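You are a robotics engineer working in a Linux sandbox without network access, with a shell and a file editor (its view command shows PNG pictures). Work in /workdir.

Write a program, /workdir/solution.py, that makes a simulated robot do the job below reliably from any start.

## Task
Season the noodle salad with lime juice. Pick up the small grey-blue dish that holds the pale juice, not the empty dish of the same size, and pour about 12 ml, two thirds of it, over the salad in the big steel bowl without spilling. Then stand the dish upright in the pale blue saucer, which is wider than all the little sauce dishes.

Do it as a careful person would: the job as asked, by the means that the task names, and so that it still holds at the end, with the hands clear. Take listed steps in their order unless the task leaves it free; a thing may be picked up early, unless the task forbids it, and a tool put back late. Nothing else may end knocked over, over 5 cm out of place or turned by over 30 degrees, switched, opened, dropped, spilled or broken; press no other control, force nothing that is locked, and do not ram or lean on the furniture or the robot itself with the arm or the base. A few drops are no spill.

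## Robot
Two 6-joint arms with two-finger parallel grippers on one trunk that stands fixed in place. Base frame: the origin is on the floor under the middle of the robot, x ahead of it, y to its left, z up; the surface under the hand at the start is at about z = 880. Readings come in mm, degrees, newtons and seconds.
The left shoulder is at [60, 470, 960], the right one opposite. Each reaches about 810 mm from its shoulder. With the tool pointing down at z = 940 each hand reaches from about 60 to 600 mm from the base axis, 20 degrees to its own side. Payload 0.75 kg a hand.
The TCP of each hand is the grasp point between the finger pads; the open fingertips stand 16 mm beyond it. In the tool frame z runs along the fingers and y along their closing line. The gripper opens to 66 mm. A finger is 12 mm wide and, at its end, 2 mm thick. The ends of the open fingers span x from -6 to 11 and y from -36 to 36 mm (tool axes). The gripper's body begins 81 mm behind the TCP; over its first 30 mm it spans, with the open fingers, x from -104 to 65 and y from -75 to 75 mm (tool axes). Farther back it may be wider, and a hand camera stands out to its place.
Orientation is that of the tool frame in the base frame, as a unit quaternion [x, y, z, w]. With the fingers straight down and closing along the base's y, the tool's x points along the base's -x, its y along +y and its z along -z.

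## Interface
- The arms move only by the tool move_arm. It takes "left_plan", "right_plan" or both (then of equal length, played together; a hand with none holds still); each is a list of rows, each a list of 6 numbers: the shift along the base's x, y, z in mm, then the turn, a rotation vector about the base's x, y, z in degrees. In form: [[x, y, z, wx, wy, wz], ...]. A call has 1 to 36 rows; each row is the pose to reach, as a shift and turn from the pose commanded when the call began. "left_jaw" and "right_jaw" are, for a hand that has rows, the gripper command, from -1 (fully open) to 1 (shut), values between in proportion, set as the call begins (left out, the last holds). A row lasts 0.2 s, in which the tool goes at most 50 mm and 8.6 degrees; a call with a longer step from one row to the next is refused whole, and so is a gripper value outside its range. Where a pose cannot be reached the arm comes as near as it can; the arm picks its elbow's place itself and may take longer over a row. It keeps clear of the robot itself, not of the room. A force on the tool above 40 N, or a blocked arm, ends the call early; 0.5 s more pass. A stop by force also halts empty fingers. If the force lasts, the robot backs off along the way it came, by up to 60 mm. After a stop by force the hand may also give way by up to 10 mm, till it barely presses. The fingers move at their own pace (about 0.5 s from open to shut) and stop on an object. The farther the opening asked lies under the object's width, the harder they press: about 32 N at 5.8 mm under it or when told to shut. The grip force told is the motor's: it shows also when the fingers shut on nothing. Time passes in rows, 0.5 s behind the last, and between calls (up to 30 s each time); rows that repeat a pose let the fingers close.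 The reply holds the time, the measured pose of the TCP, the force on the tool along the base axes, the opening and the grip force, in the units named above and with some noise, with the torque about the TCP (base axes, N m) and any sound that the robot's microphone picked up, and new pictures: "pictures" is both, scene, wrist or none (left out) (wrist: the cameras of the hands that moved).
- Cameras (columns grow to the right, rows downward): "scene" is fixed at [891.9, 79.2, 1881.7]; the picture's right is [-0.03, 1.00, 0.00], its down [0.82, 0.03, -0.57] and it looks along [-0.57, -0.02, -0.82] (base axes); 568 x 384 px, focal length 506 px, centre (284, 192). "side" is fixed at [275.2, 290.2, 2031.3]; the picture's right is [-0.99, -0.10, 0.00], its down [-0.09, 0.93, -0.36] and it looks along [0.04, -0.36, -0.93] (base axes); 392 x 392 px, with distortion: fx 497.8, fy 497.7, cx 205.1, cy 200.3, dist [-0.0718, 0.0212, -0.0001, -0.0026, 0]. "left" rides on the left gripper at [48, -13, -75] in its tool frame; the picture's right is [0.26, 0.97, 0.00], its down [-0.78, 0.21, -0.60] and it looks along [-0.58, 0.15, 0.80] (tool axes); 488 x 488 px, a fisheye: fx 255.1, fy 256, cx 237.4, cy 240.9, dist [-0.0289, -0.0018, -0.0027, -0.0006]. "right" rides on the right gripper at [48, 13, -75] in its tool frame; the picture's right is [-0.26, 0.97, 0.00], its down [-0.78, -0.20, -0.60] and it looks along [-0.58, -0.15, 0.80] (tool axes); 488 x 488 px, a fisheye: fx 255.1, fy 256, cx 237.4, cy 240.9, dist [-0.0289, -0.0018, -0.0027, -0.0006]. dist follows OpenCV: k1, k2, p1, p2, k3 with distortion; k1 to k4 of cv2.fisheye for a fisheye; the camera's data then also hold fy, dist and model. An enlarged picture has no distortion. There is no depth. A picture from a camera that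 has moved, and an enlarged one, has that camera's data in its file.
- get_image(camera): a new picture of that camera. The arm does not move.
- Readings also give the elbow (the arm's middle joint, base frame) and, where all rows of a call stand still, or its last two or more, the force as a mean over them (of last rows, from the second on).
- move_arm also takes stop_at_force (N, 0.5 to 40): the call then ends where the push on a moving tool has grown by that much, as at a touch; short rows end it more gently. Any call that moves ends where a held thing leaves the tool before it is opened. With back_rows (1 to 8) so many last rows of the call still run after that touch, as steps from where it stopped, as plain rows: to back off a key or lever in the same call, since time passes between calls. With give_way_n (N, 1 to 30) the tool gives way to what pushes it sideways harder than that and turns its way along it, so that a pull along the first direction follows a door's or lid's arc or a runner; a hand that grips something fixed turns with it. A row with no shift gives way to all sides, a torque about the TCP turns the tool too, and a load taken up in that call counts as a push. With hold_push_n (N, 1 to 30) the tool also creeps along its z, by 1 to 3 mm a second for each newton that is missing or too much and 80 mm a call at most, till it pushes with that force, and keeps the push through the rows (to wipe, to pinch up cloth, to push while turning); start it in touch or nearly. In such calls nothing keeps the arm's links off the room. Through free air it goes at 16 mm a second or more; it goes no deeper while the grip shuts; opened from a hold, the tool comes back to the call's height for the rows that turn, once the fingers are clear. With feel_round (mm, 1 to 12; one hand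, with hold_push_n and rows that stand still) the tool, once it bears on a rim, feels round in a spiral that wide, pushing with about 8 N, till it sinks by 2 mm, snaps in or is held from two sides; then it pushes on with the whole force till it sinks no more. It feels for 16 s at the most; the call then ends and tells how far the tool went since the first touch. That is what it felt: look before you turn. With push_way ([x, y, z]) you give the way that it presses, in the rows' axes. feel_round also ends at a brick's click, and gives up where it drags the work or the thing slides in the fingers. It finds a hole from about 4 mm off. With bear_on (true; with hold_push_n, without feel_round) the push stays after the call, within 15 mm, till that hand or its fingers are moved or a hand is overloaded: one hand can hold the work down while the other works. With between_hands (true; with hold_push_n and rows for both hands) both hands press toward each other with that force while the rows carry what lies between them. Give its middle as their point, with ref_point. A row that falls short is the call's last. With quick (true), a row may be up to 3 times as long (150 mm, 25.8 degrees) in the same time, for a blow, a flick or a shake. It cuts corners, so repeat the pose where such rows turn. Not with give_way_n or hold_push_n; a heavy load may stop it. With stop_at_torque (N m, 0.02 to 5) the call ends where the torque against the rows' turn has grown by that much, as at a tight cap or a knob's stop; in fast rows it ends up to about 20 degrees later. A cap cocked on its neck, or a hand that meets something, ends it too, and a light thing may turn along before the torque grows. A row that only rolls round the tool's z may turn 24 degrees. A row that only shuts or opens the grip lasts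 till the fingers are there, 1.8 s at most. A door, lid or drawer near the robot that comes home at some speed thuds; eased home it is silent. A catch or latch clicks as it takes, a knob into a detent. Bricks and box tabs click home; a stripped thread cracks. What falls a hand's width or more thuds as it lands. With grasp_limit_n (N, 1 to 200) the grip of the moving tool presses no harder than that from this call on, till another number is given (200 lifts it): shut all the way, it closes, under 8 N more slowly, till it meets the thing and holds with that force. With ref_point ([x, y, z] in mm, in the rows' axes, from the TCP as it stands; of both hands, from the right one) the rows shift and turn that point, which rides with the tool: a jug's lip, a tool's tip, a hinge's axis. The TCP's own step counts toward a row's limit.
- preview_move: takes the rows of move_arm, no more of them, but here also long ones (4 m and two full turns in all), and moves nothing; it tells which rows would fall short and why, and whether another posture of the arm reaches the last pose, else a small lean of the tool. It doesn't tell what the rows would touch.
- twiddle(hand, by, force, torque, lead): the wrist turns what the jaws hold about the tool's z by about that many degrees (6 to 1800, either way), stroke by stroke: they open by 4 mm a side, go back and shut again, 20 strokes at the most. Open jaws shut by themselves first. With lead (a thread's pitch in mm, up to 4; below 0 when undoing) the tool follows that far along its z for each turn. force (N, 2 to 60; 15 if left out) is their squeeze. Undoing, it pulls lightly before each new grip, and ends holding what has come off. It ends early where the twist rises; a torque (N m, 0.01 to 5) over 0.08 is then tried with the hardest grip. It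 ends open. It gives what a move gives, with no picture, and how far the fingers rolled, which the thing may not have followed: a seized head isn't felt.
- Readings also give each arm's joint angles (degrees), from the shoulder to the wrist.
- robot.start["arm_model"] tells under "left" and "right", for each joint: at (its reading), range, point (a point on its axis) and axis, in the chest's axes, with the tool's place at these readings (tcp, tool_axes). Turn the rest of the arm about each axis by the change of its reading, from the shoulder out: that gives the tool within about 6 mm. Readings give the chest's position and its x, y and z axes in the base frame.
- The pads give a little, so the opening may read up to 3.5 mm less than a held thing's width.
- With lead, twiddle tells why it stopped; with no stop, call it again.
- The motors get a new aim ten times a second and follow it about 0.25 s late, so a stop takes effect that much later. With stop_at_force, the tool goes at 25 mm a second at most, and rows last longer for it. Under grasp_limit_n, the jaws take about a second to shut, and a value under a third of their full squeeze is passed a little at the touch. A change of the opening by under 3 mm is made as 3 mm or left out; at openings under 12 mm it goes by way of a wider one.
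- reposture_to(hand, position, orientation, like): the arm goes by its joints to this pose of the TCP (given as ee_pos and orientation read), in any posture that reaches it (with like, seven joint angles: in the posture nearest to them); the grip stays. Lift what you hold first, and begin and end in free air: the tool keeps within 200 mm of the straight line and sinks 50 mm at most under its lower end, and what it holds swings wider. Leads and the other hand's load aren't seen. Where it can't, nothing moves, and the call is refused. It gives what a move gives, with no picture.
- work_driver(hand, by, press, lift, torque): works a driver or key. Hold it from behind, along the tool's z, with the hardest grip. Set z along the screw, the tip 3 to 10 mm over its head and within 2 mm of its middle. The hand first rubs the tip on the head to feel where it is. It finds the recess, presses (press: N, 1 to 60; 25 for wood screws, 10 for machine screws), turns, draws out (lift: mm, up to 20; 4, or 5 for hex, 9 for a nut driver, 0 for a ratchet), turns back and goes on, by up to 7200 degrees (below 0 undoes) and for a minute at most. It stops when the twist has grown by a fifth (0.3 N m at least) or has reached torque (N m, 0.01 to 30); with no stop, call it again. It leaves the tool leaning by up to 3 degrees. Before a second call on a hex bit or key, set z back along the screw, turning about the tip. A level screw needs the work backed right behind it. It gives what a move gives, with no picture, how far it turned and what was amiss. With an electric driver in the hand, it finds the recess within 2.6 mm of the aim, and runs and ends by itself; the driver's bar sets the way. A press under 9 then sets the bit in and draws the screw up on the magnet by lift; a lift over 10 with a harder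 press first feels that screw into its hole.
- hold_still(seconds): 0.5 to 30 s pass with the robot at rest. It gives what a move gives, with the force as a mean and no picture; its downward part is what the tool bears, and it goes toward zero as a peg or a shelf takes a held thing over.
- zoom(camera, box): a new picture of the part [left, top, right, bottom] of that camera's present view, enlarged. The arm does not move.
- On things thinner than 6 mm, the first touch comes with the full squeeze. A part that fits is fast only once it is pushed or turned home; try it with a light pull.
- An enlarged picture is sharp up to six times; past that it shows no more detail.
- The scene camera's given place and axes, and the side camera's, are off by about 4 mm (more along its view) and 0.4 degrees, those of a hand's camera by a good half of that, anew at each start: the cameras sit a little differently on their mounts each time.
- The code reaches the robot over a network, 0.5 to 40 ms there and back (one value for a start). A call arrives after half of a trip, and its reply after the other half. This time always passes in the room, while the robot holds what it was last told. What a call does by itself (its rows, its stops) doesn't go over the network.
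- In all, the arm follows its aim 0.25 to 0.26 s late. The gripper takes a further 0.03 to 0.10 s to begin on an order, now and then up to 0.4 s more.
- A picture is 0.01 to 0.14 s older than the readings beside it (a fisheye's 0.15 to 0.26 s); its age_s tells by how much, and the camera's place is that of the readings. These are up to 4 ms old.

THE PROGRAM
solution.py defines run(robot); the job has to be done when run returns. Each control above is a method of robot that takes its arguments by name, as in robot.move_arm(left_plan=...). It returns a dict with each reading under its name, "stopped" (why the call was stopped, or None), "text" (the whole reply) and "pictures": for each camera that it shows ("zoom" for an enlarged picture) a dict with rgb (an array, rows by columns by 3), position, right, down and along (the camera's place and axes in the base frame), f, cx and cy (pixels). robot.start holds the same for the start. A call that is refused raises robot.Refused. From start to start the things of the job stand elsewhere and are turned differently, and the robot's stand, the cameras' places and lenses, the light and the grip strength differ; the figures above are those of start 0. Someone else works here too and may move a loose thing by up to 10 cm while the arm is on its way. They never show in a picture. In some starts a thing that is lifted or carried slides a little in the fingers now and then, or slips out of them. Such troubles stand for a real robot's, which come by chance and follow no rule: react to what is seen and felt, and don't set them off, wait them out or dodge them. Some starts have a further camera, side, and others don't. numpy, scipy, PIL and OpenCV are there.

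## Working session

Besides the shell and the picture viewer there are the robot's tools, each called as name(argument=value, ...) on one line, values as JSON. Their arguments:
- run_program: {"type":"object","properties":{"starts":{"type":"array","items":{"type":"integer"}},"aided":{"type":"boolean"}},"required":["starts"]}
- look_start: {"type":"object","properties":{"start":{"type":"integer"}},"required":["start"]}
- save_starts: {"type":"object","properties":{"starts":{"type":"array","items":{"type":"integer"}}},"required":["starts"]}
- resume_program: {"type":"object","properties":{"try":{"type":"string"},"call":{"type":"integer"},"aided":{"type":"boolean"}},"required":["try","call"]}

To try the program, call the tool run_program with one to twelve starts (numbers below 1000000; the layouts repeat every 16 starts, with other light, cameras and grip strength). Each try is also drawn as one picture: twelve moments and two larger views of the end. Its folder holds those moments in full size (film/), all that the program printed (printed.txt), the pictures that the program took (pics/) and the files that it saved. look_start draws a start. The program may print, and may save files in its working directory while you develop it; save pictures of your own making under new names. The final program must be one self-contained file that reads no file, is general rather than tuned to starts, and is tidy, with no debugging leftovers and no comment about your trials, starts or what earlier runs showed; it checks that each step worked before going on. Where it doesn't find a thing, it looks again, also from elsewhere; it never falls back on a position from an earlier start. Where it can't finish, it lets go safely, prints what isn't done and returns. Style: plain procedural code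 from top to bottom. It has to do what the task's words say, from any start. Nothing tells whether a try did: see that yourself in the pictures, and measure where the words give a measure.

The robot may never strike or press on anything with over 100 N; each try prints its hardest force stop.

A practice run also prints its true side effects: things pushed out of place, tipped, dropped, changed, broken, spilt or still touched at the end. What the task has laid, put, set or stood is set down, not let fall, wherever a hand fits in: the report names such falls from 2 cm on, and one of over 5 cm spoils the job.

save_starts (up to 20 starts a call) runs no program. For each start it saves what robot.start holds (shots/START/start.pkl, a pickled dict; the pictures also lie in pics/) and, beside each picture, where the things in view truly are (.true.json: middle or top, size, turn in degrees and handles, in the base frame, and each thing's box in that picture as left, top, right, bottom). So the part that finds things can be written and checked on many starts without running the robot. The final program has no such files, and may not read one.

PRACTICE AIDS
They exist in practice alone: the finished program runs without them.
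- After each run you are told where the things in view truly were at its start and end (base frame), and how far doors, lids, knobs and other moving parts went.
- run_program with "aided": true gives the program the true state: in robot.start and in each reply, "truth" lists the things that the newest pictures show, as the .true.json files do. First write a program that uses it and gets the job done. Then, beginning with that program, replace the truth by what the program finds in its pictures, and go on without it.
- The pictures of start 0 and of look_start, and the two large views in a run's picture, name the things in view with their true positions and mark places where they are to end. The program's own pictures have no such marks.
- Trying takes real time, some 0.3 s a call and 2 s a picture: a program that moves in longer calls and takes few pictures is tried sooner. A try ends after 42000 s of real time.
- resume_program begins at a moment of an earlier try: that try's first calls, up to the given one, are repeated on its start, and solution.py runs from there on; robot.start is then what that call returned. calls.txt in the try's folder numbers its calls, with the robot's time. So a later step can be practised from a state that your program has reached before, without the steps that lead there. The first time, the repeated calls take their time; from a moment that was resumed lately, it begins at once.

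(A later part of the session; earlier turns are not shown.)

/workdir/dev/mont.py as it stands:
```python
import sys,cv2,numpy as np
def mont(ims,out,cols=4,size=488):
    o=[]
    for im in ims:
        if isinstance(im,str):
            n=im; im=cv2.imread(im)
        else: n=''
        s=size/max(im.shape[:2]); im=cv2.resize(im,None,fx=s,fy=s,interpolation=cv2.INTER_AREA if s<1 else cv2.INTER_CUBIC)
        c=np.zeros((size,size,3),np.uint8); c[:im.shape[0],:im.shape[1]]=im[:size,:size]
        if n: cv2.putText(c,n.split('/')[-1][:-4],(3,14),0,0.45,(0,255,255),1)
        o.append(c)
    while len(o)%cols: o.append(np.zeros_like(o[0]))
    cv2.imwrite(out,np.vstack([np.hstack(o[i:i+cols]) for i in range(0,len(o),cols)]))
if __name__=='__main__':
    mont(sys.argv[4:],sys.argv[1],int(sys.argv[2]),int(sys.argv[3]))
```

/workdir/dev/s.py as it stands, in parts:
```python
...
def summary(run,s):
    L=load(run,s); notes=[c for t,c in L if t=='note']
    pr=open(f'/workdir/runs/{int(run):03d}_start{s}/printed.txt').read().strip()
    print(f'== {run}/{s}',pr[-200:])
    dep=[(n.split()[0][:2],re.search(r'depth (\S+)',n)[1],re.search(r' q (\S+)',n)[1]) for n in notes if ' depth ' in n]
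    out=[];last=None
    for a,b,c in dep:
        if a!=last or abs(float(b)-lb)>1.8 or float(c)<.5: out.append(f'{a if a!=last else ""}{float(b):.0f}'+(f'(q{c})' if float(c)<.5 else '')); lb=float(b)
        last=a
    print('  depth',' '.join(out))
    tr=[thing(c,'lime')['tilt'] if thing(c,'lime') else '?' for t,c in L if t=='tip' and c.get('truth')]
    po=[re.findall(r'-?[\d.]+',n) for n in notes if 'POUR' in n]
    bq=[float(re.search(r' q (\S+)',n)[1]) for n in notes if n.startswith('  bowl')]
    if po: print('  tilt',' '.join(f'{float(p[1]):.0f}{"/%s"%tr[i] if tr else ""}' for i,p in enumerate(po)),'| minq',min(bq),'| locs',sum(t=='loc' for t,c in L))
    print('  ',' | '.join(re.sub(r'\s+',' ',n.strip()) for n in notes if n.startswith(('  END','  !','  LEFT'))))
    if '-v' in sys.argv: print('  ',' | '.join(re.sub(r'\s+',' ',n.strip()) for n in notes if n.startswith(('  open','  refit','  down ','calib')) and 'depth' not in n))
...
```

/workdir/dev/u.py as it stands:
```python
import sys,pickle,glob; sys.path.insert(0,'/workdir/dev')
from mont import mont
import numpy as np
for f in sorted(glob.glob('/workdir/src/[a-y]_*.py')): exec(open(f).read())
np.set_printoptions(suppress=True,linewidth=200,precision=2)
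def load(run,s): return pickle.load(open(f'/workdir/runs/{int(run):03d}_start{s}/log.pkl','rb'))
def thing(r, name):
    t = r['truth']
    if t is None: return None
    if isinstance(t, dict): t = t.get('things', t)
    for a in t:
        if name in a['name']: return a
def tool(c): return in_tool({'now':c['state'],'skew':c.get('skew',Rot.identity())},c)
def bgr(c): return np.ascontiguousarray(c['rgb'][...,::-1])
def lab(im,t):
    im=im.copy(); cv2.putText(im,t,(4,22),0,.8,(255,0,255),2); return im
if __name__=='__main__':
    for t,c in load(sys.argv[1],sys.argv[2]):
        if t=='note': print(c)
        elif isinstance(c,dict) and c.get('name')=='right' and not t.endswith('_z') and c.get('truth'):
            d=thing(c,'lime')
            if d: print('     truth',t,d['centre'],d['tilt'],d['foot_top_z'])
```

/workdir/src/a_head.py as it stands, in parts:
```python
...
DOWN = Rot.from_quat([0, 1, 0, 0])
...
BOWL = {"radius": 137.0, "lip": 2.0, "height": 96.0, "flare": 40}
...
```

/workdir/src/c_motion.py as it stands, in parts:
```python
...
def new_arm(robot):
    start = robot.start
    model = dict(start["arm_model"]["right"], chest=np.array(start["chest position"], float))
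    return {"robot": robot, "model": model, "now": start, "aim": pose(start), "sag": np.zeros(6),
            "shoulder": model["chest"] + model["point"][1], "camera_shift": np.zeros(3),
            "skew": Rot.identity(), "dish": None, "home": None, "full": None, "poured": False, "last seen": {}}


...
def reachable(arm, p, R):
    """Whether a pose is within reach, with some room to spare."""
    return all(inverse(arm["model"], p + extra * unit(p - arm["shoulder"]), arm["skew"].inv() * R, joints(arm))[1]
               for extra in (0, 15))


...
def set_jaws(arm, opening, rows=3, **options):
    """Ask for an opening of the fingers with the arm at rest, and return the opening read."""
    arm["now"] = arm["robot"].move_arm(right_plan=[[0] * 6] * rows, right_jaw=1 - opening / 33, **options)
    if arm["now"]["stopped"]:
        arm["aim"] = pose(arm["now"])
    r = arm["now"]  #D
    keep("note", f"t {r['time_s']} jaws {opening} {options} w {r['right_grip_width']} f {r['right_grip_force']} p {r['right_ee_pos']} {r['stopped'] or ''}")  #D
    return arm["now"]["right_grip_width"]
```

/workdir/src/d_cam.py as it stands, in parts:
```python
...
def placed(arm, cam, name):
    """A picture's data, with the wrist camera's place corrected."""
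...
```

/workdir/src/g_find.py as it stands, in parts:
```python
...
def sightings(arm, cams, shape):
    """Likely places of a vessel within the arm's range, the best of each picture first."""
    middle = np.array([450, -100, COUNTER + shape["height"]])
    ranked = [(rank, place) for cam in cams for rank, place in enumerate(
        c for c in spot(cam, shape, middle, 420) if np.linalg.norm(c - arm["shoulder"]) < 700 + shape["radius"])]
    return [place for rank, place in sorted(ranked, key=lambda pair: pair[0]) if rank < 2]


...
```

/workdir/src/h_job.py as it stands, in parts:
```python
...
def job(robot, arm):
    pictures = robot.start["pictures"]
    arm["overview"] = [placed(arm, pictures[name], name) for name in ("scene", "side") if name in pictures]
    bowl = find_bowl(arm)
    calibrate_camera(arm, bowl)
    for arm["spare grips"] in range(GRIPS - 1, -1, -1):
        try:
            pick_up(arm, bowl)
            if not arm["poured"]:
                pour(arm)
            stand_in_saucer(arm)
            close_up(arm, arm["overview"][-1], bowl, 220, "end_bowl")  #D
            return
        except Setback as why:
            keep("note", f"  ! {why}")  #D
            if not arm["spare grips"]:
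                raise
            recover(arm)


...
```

View /workdir/dev/m.png

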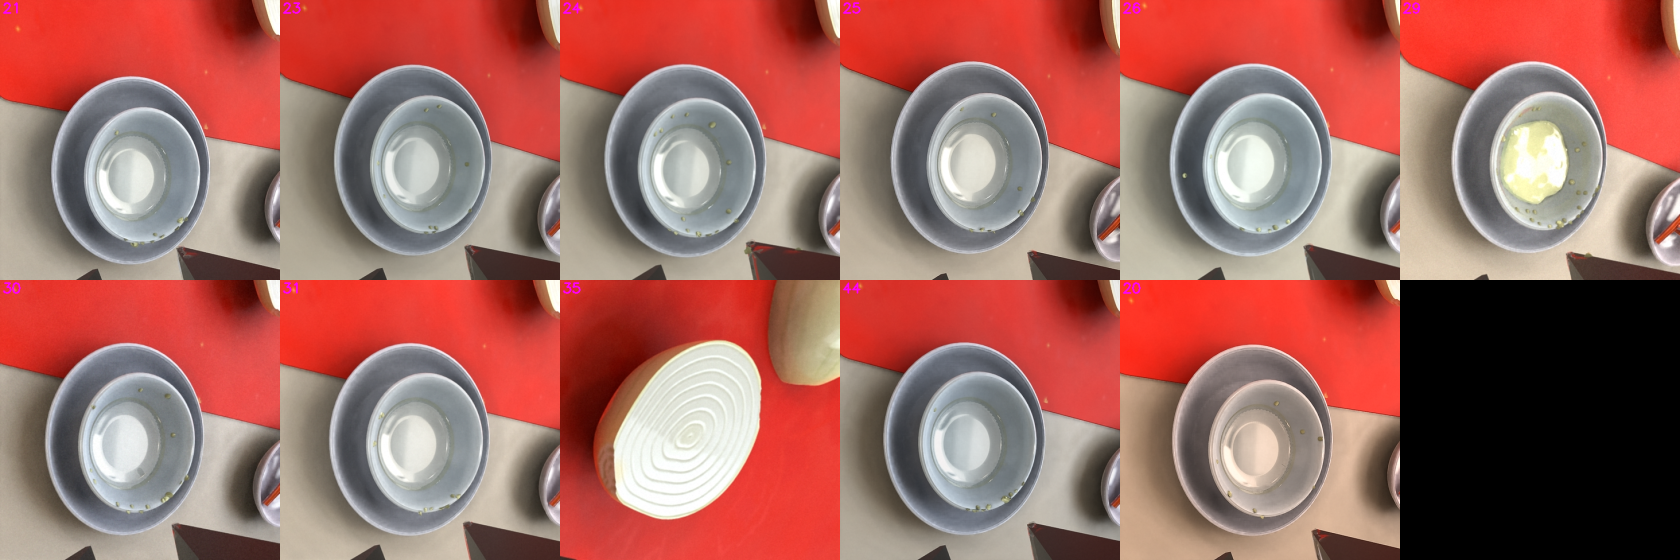

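```bash
cd /workdir/dev; python3 - <<'E'
from u import *
import re
L=load(15,17); st=L[0][1]
class Rb: pass
rb=Rb(); rb.start=st; arm=new_arm(rb); ov=[placed(arm,st['pictures'][n],n) for n in ('scene','side') if n in st['pictures']]
print('17 bowl',sightings(arm,ov,BOWL)[:3], st['right_ee_pos'])
for z in (190,160,130): print(z,[reachable(arm,np.r_[np.array([360,170])+s,880+z],DOWN) for s in ([20, -235], [-40, -250], [-30, -190], [60, -280])])
for s in (20,21,23,24,25,26,29,30,31,35,44):
    N=[c for t,c in load(15,s) if t=='note']
    print(s,[re.sub(r'\s+',' ',n.split('wall')[1]) for n in N if n.startswith('  open')],[re.search(r'depth (\S+)',n)[1] for n in N if n.startswith('  shut')],end='; ')
print()
print(*[n[:110] for n in [c for t,c in load(15,29) if t=='note'][:16]],sep='\n')
rng=np.random.default_rng(0)
def sim(T1,T2,d0,post,rate,hi):
    def go(d,Lmm): return d-rng.uniform(2,hi,rng.poisson(Lmm/rate)).sum()
    far=rng.choice([20,20,50,100,160])
    for k in range(7):
        spare=k<6
        d=go(d0,120)
        if d<0: return 0
        if d<T1 and spare:
            if go(d,100)<0: return 0
            continue
        d=go(d,far+150)
        if d<0: return 0
        if d<T2 and spare:
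            if go(d,far+250)<0: return 0
            continue
        return go(d,170+post)>0
for rate,hi in ((300,8),(500,6)):
  for d0,post in ((17.5,460),(17.5,390),(19,390)):
    print(rate,d0,post,[(T1,T2,round(np.mean([sim(T1,T2,d0,post,rate,hi) for _ in range(6000)]),2)) for T1,T2 in ((-9,-9),(d0-2,-9),(d0-2,8),(d0-2,11),(d0-2,13),(d0-2,d0-2))])
E
```

```text
17 bowl [array([372.5 , 182.12, 976.  ]), array([355.38, 165.  , 976.  ])] [304.6, -182.4, 1182.2]
190 [False, True, False, False]
160 [True, True, False, True]
130 [True, True, True, True]
20 [' [ 1.9 -1.3 -1.8]'] ['19.4']; 21 [' [ 2.6 -0.6 -0.6]'] ['18.6']; 23 [' [ 1.4 -1.6 -0.7]'] ['17.2']; 24 [' [-0.7 -0.3 -2.4]'] ['20.4']; 25 [' [ 2.6 -2.8 -0.1]'] ['16.5']; 26 [' [ 3. -1.4 -1. ]'] ['16.3']; 29 [' [ 2.6 -1.9 -0.9]'] ['18.4']; 30 [' [ 4.3 -2.3 0.5]'] ['16.0']; 31 [' [ 3.2 -3.6 1.1]'] ['14.2']; 35 [' [ 0.2 -1.9 -0.9]'] ['18.5']; 44 [' [ 2.2 -1. -1.1]'] ['17.7']; 
t 2.4 move [ 375.4 -129.9 1070. ] err [-1.  -3.1 -5.7 -0.3  0.7  0.1] F [-12.7, -12.5, -7.6] w 66.0 
calibrate [ 0.8  0.5 -6.2] 0.99 0.98 0.2
t 3.6 jaws 22 {} w 22.3 f 0.0 p [374.7, -132.8, 1064.4] 
t 6.0 move [ 450.2 -209.5 1042.3] err [ 2.2  0.9  1.3  0.5  0.4 -0.3] F [2.1, 2.0, 4.5] w 22.3 
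  coarse [ 432.  -128.7  934.8] tilt 8.0 q 0.65
  fine [ 433.4 -132.6  939.3] tilt 8.4 q 0.59
  juice 24.1 0.025
t 8.6 move [ 436.5 -180.8 1010.9] err [-1.4 -0.7 -5.  -0.7  0.3  0.2] F [10.2, 5.1, -0.1] w 22.3 
  coarse [ 437.6 -111.4  930. ] tilt 8.8 q 0.69
  fine [ 438.4 -111.   929.4] tilt 8.3 q 0.57
  juice 25.0 0.020
t 10.9 move [ 423.5 -152.   956.4] err [-1.2 -1.6 -2.3 -0.4  0.2  0.1] F [15.4, 10.1, 1.2] w 22.3 
  coarse [ 430.3 -112.2  910. ] tilt 7.7 q 0.96
  fine [ 430.7 -112.2  910.4] tilt 8.5 q 0.96
  juice 21.8 0.049
  ! the dish is no longer where it was seen
300 17.5 460 [(-9, -9, np.float64(0.6)), (15.5, -9, np.float64(0.68)), (15.5, 8, np.float64(0.67)), (15.5, 11, np.float64(0.67)), (15.5, 13, np.float64(0.68)), (15.5, 15.5, np.float64(0.64))]
300 17.5 390 [(-9, -9, np.float64(0.65)), (15.5, -9, np.float64(0.72)), (15.5, 8, np.float64(0.72)), (15.5, 11, np.float64(0.71)), (15.5, 13, np.float64(0.7)), (15.5, 15.5, np.float64(0.69))]
300 19 390 [(-9, -9, np.float64(0.7)), (17, -9, np.float64(0.77)), (17, 8, np.float64(0.77)), (17, 11, np.float64(0.78)), (17, 13, np.float64(0.77)), (17, 17, np.float64(0.73))]
500 17.5 460 [(-9, -9, np.float64(0.94)), (15.5, -9, np.float64(0.96)), (15.5, 8, np.float64(0.96)), (15.5, 11, np.float64(0.96)), (15.5, 13, np.float64(0.97)), (15.5, 15.5, np.float64(0.97))]
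500 17.5 390 [(-9, -9, np.float64(0.95)), (15.5, -9, np.float64(0.97)), (15.5, 8, np.float64(0.97)), (15.5, 11, np.float64(0.97)), (15.5, 13, np.float64(0.97)), (15.5, 15.5, np.float64(0.97))]
500 19 390 [(-9, -9, np.float64(0.97)), (17, -9, np.float64(0.98)), (17, 8, np.float64(0.98)), (17, 11, np.float64(0.98)), (17, 13, np.float64(0.98)), (17, 17, np.float64(0.98))]
```

```bash
cd /workdir && cat build.sh && wc -l src/*.py && cat src/a_head.py src/b_geo.py src/c_motion.py src/d_cam.py
```

```text
#!/bin/bash
cd /workdir/src && cat [a-y]_*.py > ../solution.py && python3 -c "import ast;ast.parse(open('/workdir/solution.py').read())" && echo built
   62 src/a_head.py
   44 src/b_geo.py
  124 src/c_motion.py
   88 src/d_cam.py
  100 src/e_fit.py
   44 src/f_juice.py
   86 src/g_find.py
  364 src/h_job.py
   95 src/z_x1.py
   16 src/z_x2.py
   31 src/z_x3.py
   37 src/z_x4.py
   51 src/z_x5.py
 1142 total
"""Pour two thirds of the lime juice over the salad and stand the dish in the saucer.

Lengths are in mm, angles in degrees, volumes in ml. The right arm does the job. Its readings
are some degrees off, so each thing is measured with the wrist camera just before it is needed.
"""
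import cv2
import numpy as np
from scipy.ndimage import gaussian_filter, map_coordinates, maximum_filter
from scipy.optimize import least_squares
from scipy.spatial.transform import Rotation as Rot
import pickle  #D

UP = np.array([0.0, 0.0, 1.0])
DOWN = Rot.from_quat([0, 1, 0, 0])
COUNTER = 880.0
ROUND = np.linspace(0, 2 * np.pi, 120, endpoint=False)

# Rims: radius of the lip's middle, its half thickness, its height, and the wall's lean.
DISH = {"radius": 31.8, "lip": 1.4, "height": 25.7, "flare": 28}
SAUCER = {"radius": 45.6, "lip": 1.4, "height": 20.0, "flare": 45}
BOWL = {"radius": 137.0, "lip": 2.0, "height": 96.0, "flare": 40}

# The dish's inner face: depth under the rim at each radius.
INSIDE_RADIUS = [0, 19, 21.2, 23.1, 26.7, 30.2]
INSIDE_DEPTH = [19.6, 19.4, 18.4, 15.4, 7.7, 0]

# Front inner corner of an open fingertip and the middle line of the fingers, in tool axes.
TIP = np.array([7.5, 33.1, 16.0])
FINGER_X = 2.5
WALL_LEAN = 25
PINCH_DEPTH = 16.0
TO_WALL = np.array([0.0, -1.0, 0.0])
HELD_AXIS = np.array([0.0, 0.44, -0.898])
GRIP = (3, 7, 15, 200)
SAFE_DEPTH = 12.5
GRIPS = 9

POUR_DEPTH = 27
MENISCUS = 1.6
KEEP = 0.38
KEEP_AT_MOST = 0.44
REST = 9.7
LOOKOUTS = [(330, -280), (330, -80), (400, 100), (520, -120), (520, -300)]

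JOINTS = [0, 1, 3, 4, 5, 6]
FRICTION = np.array([0.15, 0.85, 0.35, 0.2, 0.25, 0.2])
LOG = []  #D


def keep(tag, data):  #D
    LOG.append((tag, data))  #D
    return data  #D
#D
#D
class Trouble(Exception):
    """A step that cannot be finished."""


class Setback(Trouble):
    """A step that failed, but can be tried again with a fresh grip."""


# ---------------------------------------------------------------- geometry

def unit(v):
    v = np.asarray(v, float)
    return v / np.linalg.norm(v, axis=-1, keepdims=True)


def level(v, up=UP):
    """The direction of v within the plane square to up."""
    return unit(v - up * (v @ up))


def angle(a, b):
    return np.degrees(np.arccos(np.clip(unit(a) @ unit(b), -1, 1)))


def turn(axis, degrees):
    return Rot.from_rotvec(unit(axis) * np.radians(degrees))


def frame(up, ahead):
    ahead = level(ahead, up)
    return Rot.from_matrix(np.c_[ahead, np.cross(up, ahead), up])


def across(n):
    """Two unit vectors square to n and to each other."""
    u = unit(np.cross(n, np.eye(3)[np.argmin(np.abs(n[:2]))]))
    return u, np.cross(n, u)


def spokes(n):
    u, v = across(n)
    return np.cos(ROUND)[:, None] * u + np.sin(ROUND)[:, None] * v


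def pose(reading):
    return np.array(reading["right_ee_pos"], float), Rot.from_quat(reading["right_orientation"])


def pose_gap(p, R, p0, R0):
    return np.r_[p - p0, np.degrees((R * R0.inv()).as_rotvec())]


# ---------------------------------------------------------------- motion

def forward(model, q):
    """Tool position, orientation and Jacobian (per degree) at joint angles q."""
    spin, shift, axes = np.eye(3), np.zeros(3), []
    for reading, j in zip(q, JOINTS):
        axis, point = unit(model["axis"][j]), np.array(model["point"][j], float)
        axes.append((spin @ axis, spin @ point + shift))
        step = cv2.Rodrigues(axis * np.radians(reading - model["at"][j]))[0]
        spin, shift = spin @ step, spin @ (point - step @ point) + shift
    tcp = spin @ model["tcp"] + shift
    a, o = np.array(axes).transpose(1, 0, 2)
    jacobian = np.hstack([np.radians(np.cross(a, tcp - o)), a]).T
    return tcp + model["chest"], Rot.from_matrix(spin @ np.array(model["tool_axes"]).T), jacobian


def inverse(model, p, R, q):
    """Joint angles near q for a tool pose, and whether they reach it."""
    for _ in range(40):
        p0, R0, jacobian = forward(model, q)
        gap = pose_gap(p, R, p0, R0)
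        if np.abs(gap).max() < 0.01:
            break
        step = np.linalg.solve(jacobian.T @ jacobian + 0.003 * np.eye(6), jacobian.T @ gap)
        q = q + step / max(1, np.abs(step).max() / 15)
    low, high = np.array(model["range"])[JOINTS].T
    return q, np.abs(gap).max() < 0.5 and bool(np.all((q > low + 3) & (q < high - 3)))


def joints(arm):
    readings = np.array(arm["now"]["right_joint angles"], float)[JOINTS]
    return inverse(arm["model"], *pose(arm["now"]), readings)[0]


def new_arm(robot):
    start = robot.start
    model = dict(start["arm_model"]["right"], chest=np.array(start["chest position"], float))
    return {"robot": robot, "model": model, "now": start, "aim": pose(start), "sag": np.zeros(6),
            "shoulder": model["chest"] + model["point"][1], "camera_shift": np.zeros(3),
            "skew": Rot.identity(), "dish": None, "home": None, "full": None, "poured": False, "last seen": {}}


def hand(arm):
    """The tool's pose, with its orientation corrected by what was last seen to stand level."""
    p, R = pose(arm["now"])
    return p, arm["skew"] * R


def reachable(arm, p, R):
    """Whether a pose is within reach, with some room to spare."""
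    return all(inverse(arm["model"], p + extra * unit(p - arm["shoulder"]), arm["skew"].inv() * R, joints(arm))[1]
               for extra in (0, 15))


def follow(arm, path, hold, **options):
    """Run through tool poses, one a row, leading each joint by its friction and its sag."""
    model = arm["model"]
    q = first = mark = joints(arm)
    lead = inverse(model, *arm["aim"], q)[0] - q
    rows, way = [], np.zeros(6)
    for p, R in path + path[-1:] * hold:
        q, reached = inverse(model, p, R, q)
        if not reached:
            raise Trouble("a pose is out of the arm's reach")
        moved = np.abs(q - mark) > 0.06
        way, mark = np.where(moved, np.sign(q - mark), way), np.where(moved, q, mark)
        wanted = np.where(way != 0, arm["sag"] + way * FRICTION, lead)
        lead = lead + np.clip(wanted - lead, -0.7 * FRICTION, 0.7 * FRICTION)
        rows.append(pose_gap(*forward(model, q + lead)[:2], *arm["aim"]))
    arm["now"] = arm["robot"].move_arm(right_plan=np.array(rows).tolist(), **options)
    if arm["now"]["stopped"]:
        arm["aim"] = pose(arm["now"])
        return
    arm["aim"] = forward(model, q + lead)[:2]
    real = joints(arm)
    lag = q + lead - real
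    sag = np.where(way * (real - first) > 0.15, 0.2 * arm["sag"] + 0.8 * (lag - way * FRICTION), arm["sag"])
    arm["sag"] = np.clip(np.clip(sag, lag - FRICTION, lag + FRICTION), -3, 3)
    keep("trace", (q, real - first, way, lag, real - q))  #D


def move(arm, p, R, speed=150, spin=30, point=np.zeros(3), hold=2, **options):
    """Ease to a pose, the given tool point going straight; speeds are peaks. False if stopped."""
    (p0, R0), R = pose(arm["now"]), arm["skew"].inv() * R
    swing = (R * R0.inv()).as_rotvec()
    begin, end = p0 + R0.apply(point), p + R.apply(point)
    seconds = 1.6 * max(np.linalg.norm(end - begin) / speed, np.degrees(np.linalg.norm(swing)) / spin)
    rows = max(3, int(np.ceil(seconds / 0.2)))
    parts = int(np.ceil(rows / (36 - hold)))
    rows = int(np.ceil(rows / parts))
    ease = 0.5 - 0.5 * np.cos(np.pi * np.arange(1, rows + 1) / rows)
    for part in range(parts):
        path = []
        for s in (part + ease) / parts:
            Rs = Rot.from_rotvec(swing * s) * R0
            path.append((begin + s * (end - begin) - Rs.apply(point), Rs))
        follow(arm, path, hold, **options)
        if arm["now"]["stopped"]:
            break
    r = arm["now"]  #D
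    keep("note", f"t {r['time_s']} move {np.round(p, 1)} err {np.round(pose_gap(*pose(r), p, R), 1)} F {r['right_ft_force']} w {r['right_grip_width']} {r['stopped'] or ''}")  #D
    return not arm["now"]["stopped"]


def settle(arm, p, R, within, **options):
    """Move to a pose and correct until the reading is near it. False if stopped."""
    for _ in range(4):
        if not move(arm, p, R, **options):
            return False
        if np.linalg.norm(pose(arm["now"])[0] - p) < within:
            break
    return True


def set_jaws(arm, opening, rows=3, **options):
    """Ask for an opening of the fingers with the arm at rest, and return the opening read."""
    arm["now"] = arm["robot"].move_arm(right_plan=[[0] * 6] * rows, right_jaw=1 - opening / 33, **options)
    if arm["now"]["stopped"]:
        arm["aim"] = pose(arm["now"])
    r = arm["now"]  #D
    keep("note", f"t {r['time_s']} jaws {opening} {options} w {r['right_grip_width']} f {r['right_grip_force']} p {r['right_ee_pos']} {r['stopped'] or ''}")  #D
    return arm["now"]["right_grip_width"]


# ---------------------------------------------------------------- cameras

def project(cam, points):
    local = (np.atleast_2d(points) - cam["position"]) @ np.array([cam["right"], cam["down"], cam["along"]]).T
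    x, y, z = local.T
    if cam.get("model") == "fisheye":
        r = np.hypot(x, y) + 1e-9
        t = np.arctan2(r, z)
        gain = t * np.polyval([*cam["dist"][::-1], 1], t * t) / r
        x, y = x * gain, y * gain
    else:
        x, y = x / np.maximum(z, 1), y / np.maximum(z, 1)
        if cam.get("dist") is not None:
            k1, k2, p1, p2, k3 = cam["dist"]
            r2 = np.minimum(x * x + y * y, 1.5)
            gain = np.polyval([k3, k2, k1, 1], r2)
            x, y = (x * gain + 2 * p1 * x * y + p2 * (r2 + 2 * x * x),
                    y * gain + 2 * p2 * x * y + p1 * (r2 + 2 * y * y))
    return np.c_[cam["cx"] + cam["f"] * x, cam["cy"] + cam.get("fy", cam["f"]) * y]


def sample(image, uv):
    return map_coordinates(image, [uv[..., 1], uv[..., 0]], order=1, mode="nearest")


def placed(arm, cam, name):
    """A picture's data, with the wrist camera's place corrected."""
    cam = dict(cam, name=name, position=np.array(cam["position"], float))
    if name == "right":
        p, R = hand(arm)
        cam["position"] = p + arm["skew"].apply(cam["position"] - p) + R.apply(arm["camera_shift"])
        cam.update({key: arm["skew"].apply(cam[key]) for key in ("right", "down", "along")})
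    return cam


def look(arm, name="right", tag="look"):
    reply = arm["robot"].get_image(camera=name)
    keep(tag, dict(placed(arm, reply["pictures"][name], name), state=arm["now"], skew=arm["skew"], dish=arm["dish"], truth=reply.get("truth")))  #D
    return placed(arm, reply["pictures"][name], name)


def close_up(arm, cam, centre, radius, tag="zoom"):
    """An enlarged picture round a point of the camera's present view, or None if it is out of view."""
    height, width = cam["rgb"].shape[:2]
    uv = project(cam, centre + radius * spokes(unit(centre - cam["position"])))
    middle, half = (uv.min(0) + uv.max(0)) / 2, np.ptp(uv, axis=0).max() / 2
    box = np.clip(np.r_[middle - half, middle + half], 0, [width, height] * 2).round().astype(int)
    if min(box[2:] - box[:2]) < max(half, 8):
        return None
    reply = arm["robot"].zoom(camera=cam["name"], box=box.tolist())
    keep(tag, dict(placed(arm, reply["pictures"]["zoom"], cam["name"]), state=arm["now"], skew=arm["skew"], dish=arm["dish"], truth=reply.get("truth")))  #D
    return placed(arm, reply["pictures"]["zoom"], cam["name"])


def in_tool(arm, cam):
    """The same picture with its camera given in tool axes."""
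    p, R = hand(arm)
    axes = {key: R.inv().apply(cam[key]) for key in ("right", "down", "along")}
    return dict(cam, position=R.inv().apply(cam["position"] - p), **axes)


def find_tip(cam, side):
    """Where the front inner corner of an open finger appears on the plane of the tips, and how well."""
    grain = 0.2
    x, y = np.meshgrid(np.arange(-18, 18, grain) + TIP[0], side * (np.arange(-16, 16, grain) + TIP[1]), indexing="ij")
    uv = project(cam, np.c_[x.ravel(), y.ravel(), np.full(x.size, TIP[2])]).reshape(*x.shape, 2)
    patch = sample(cam["rgb"].max(2).astype(np.float32), uv)
    dark, light = np.percentile(patch, [10, 70])
    patch = np.clip((patch - dark) / max(light - dark, 30), 0.2, 0.6)
    a, b = np.meshgrid(np.arange(-30, 16) * grain, np.arange(-15, 31) * grain, indexing="ij")
    corner = 1 - ((b >= 0) & (a <= -0.25 * np.maximum(b - 2, 0))).astype(np.float32)
    match = cv2.matchTemplate(patch.astype(np.float32), corner, cv2.TM_CCOEFF_NORMED)
    i, j = np.unravel_index(match.argmax(), match.shape)
    return np.array([x[i + 30, j + 15] + grain / 2, y[i + 30, j + 15] - side * grain / 2, TIP[2]]), match[i, j]


def calibrate(arm, cam):
    """Correct the wrist camera's place by the open fingertips. False if they don't stand out."""
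    cam = in_tool(arm, cam)
    (a, score_a), (b, score_b) = find_tip(cam, -1), find_tip(cam, 1)
    shift = TIP * [1, 0, 1] - 2 * TIP[1] / (b[1] - a[1]) * ((a + b) / 2 - cam["position"]) - cam["position"]
    keep("note", f"calibrate {shift.round(1)} {score_a:.2f} {score_b:.2f} {a[0] - b[0]:.1f}")  #D
    if min(score_a, score_b) < 0.9 or abs(a[0] - b[0]) > 2 or np.linalg.norm(shift) > 14:
        return False
    arm["camera_shift"] = arm["camera_shift"] + shift
    return True
```

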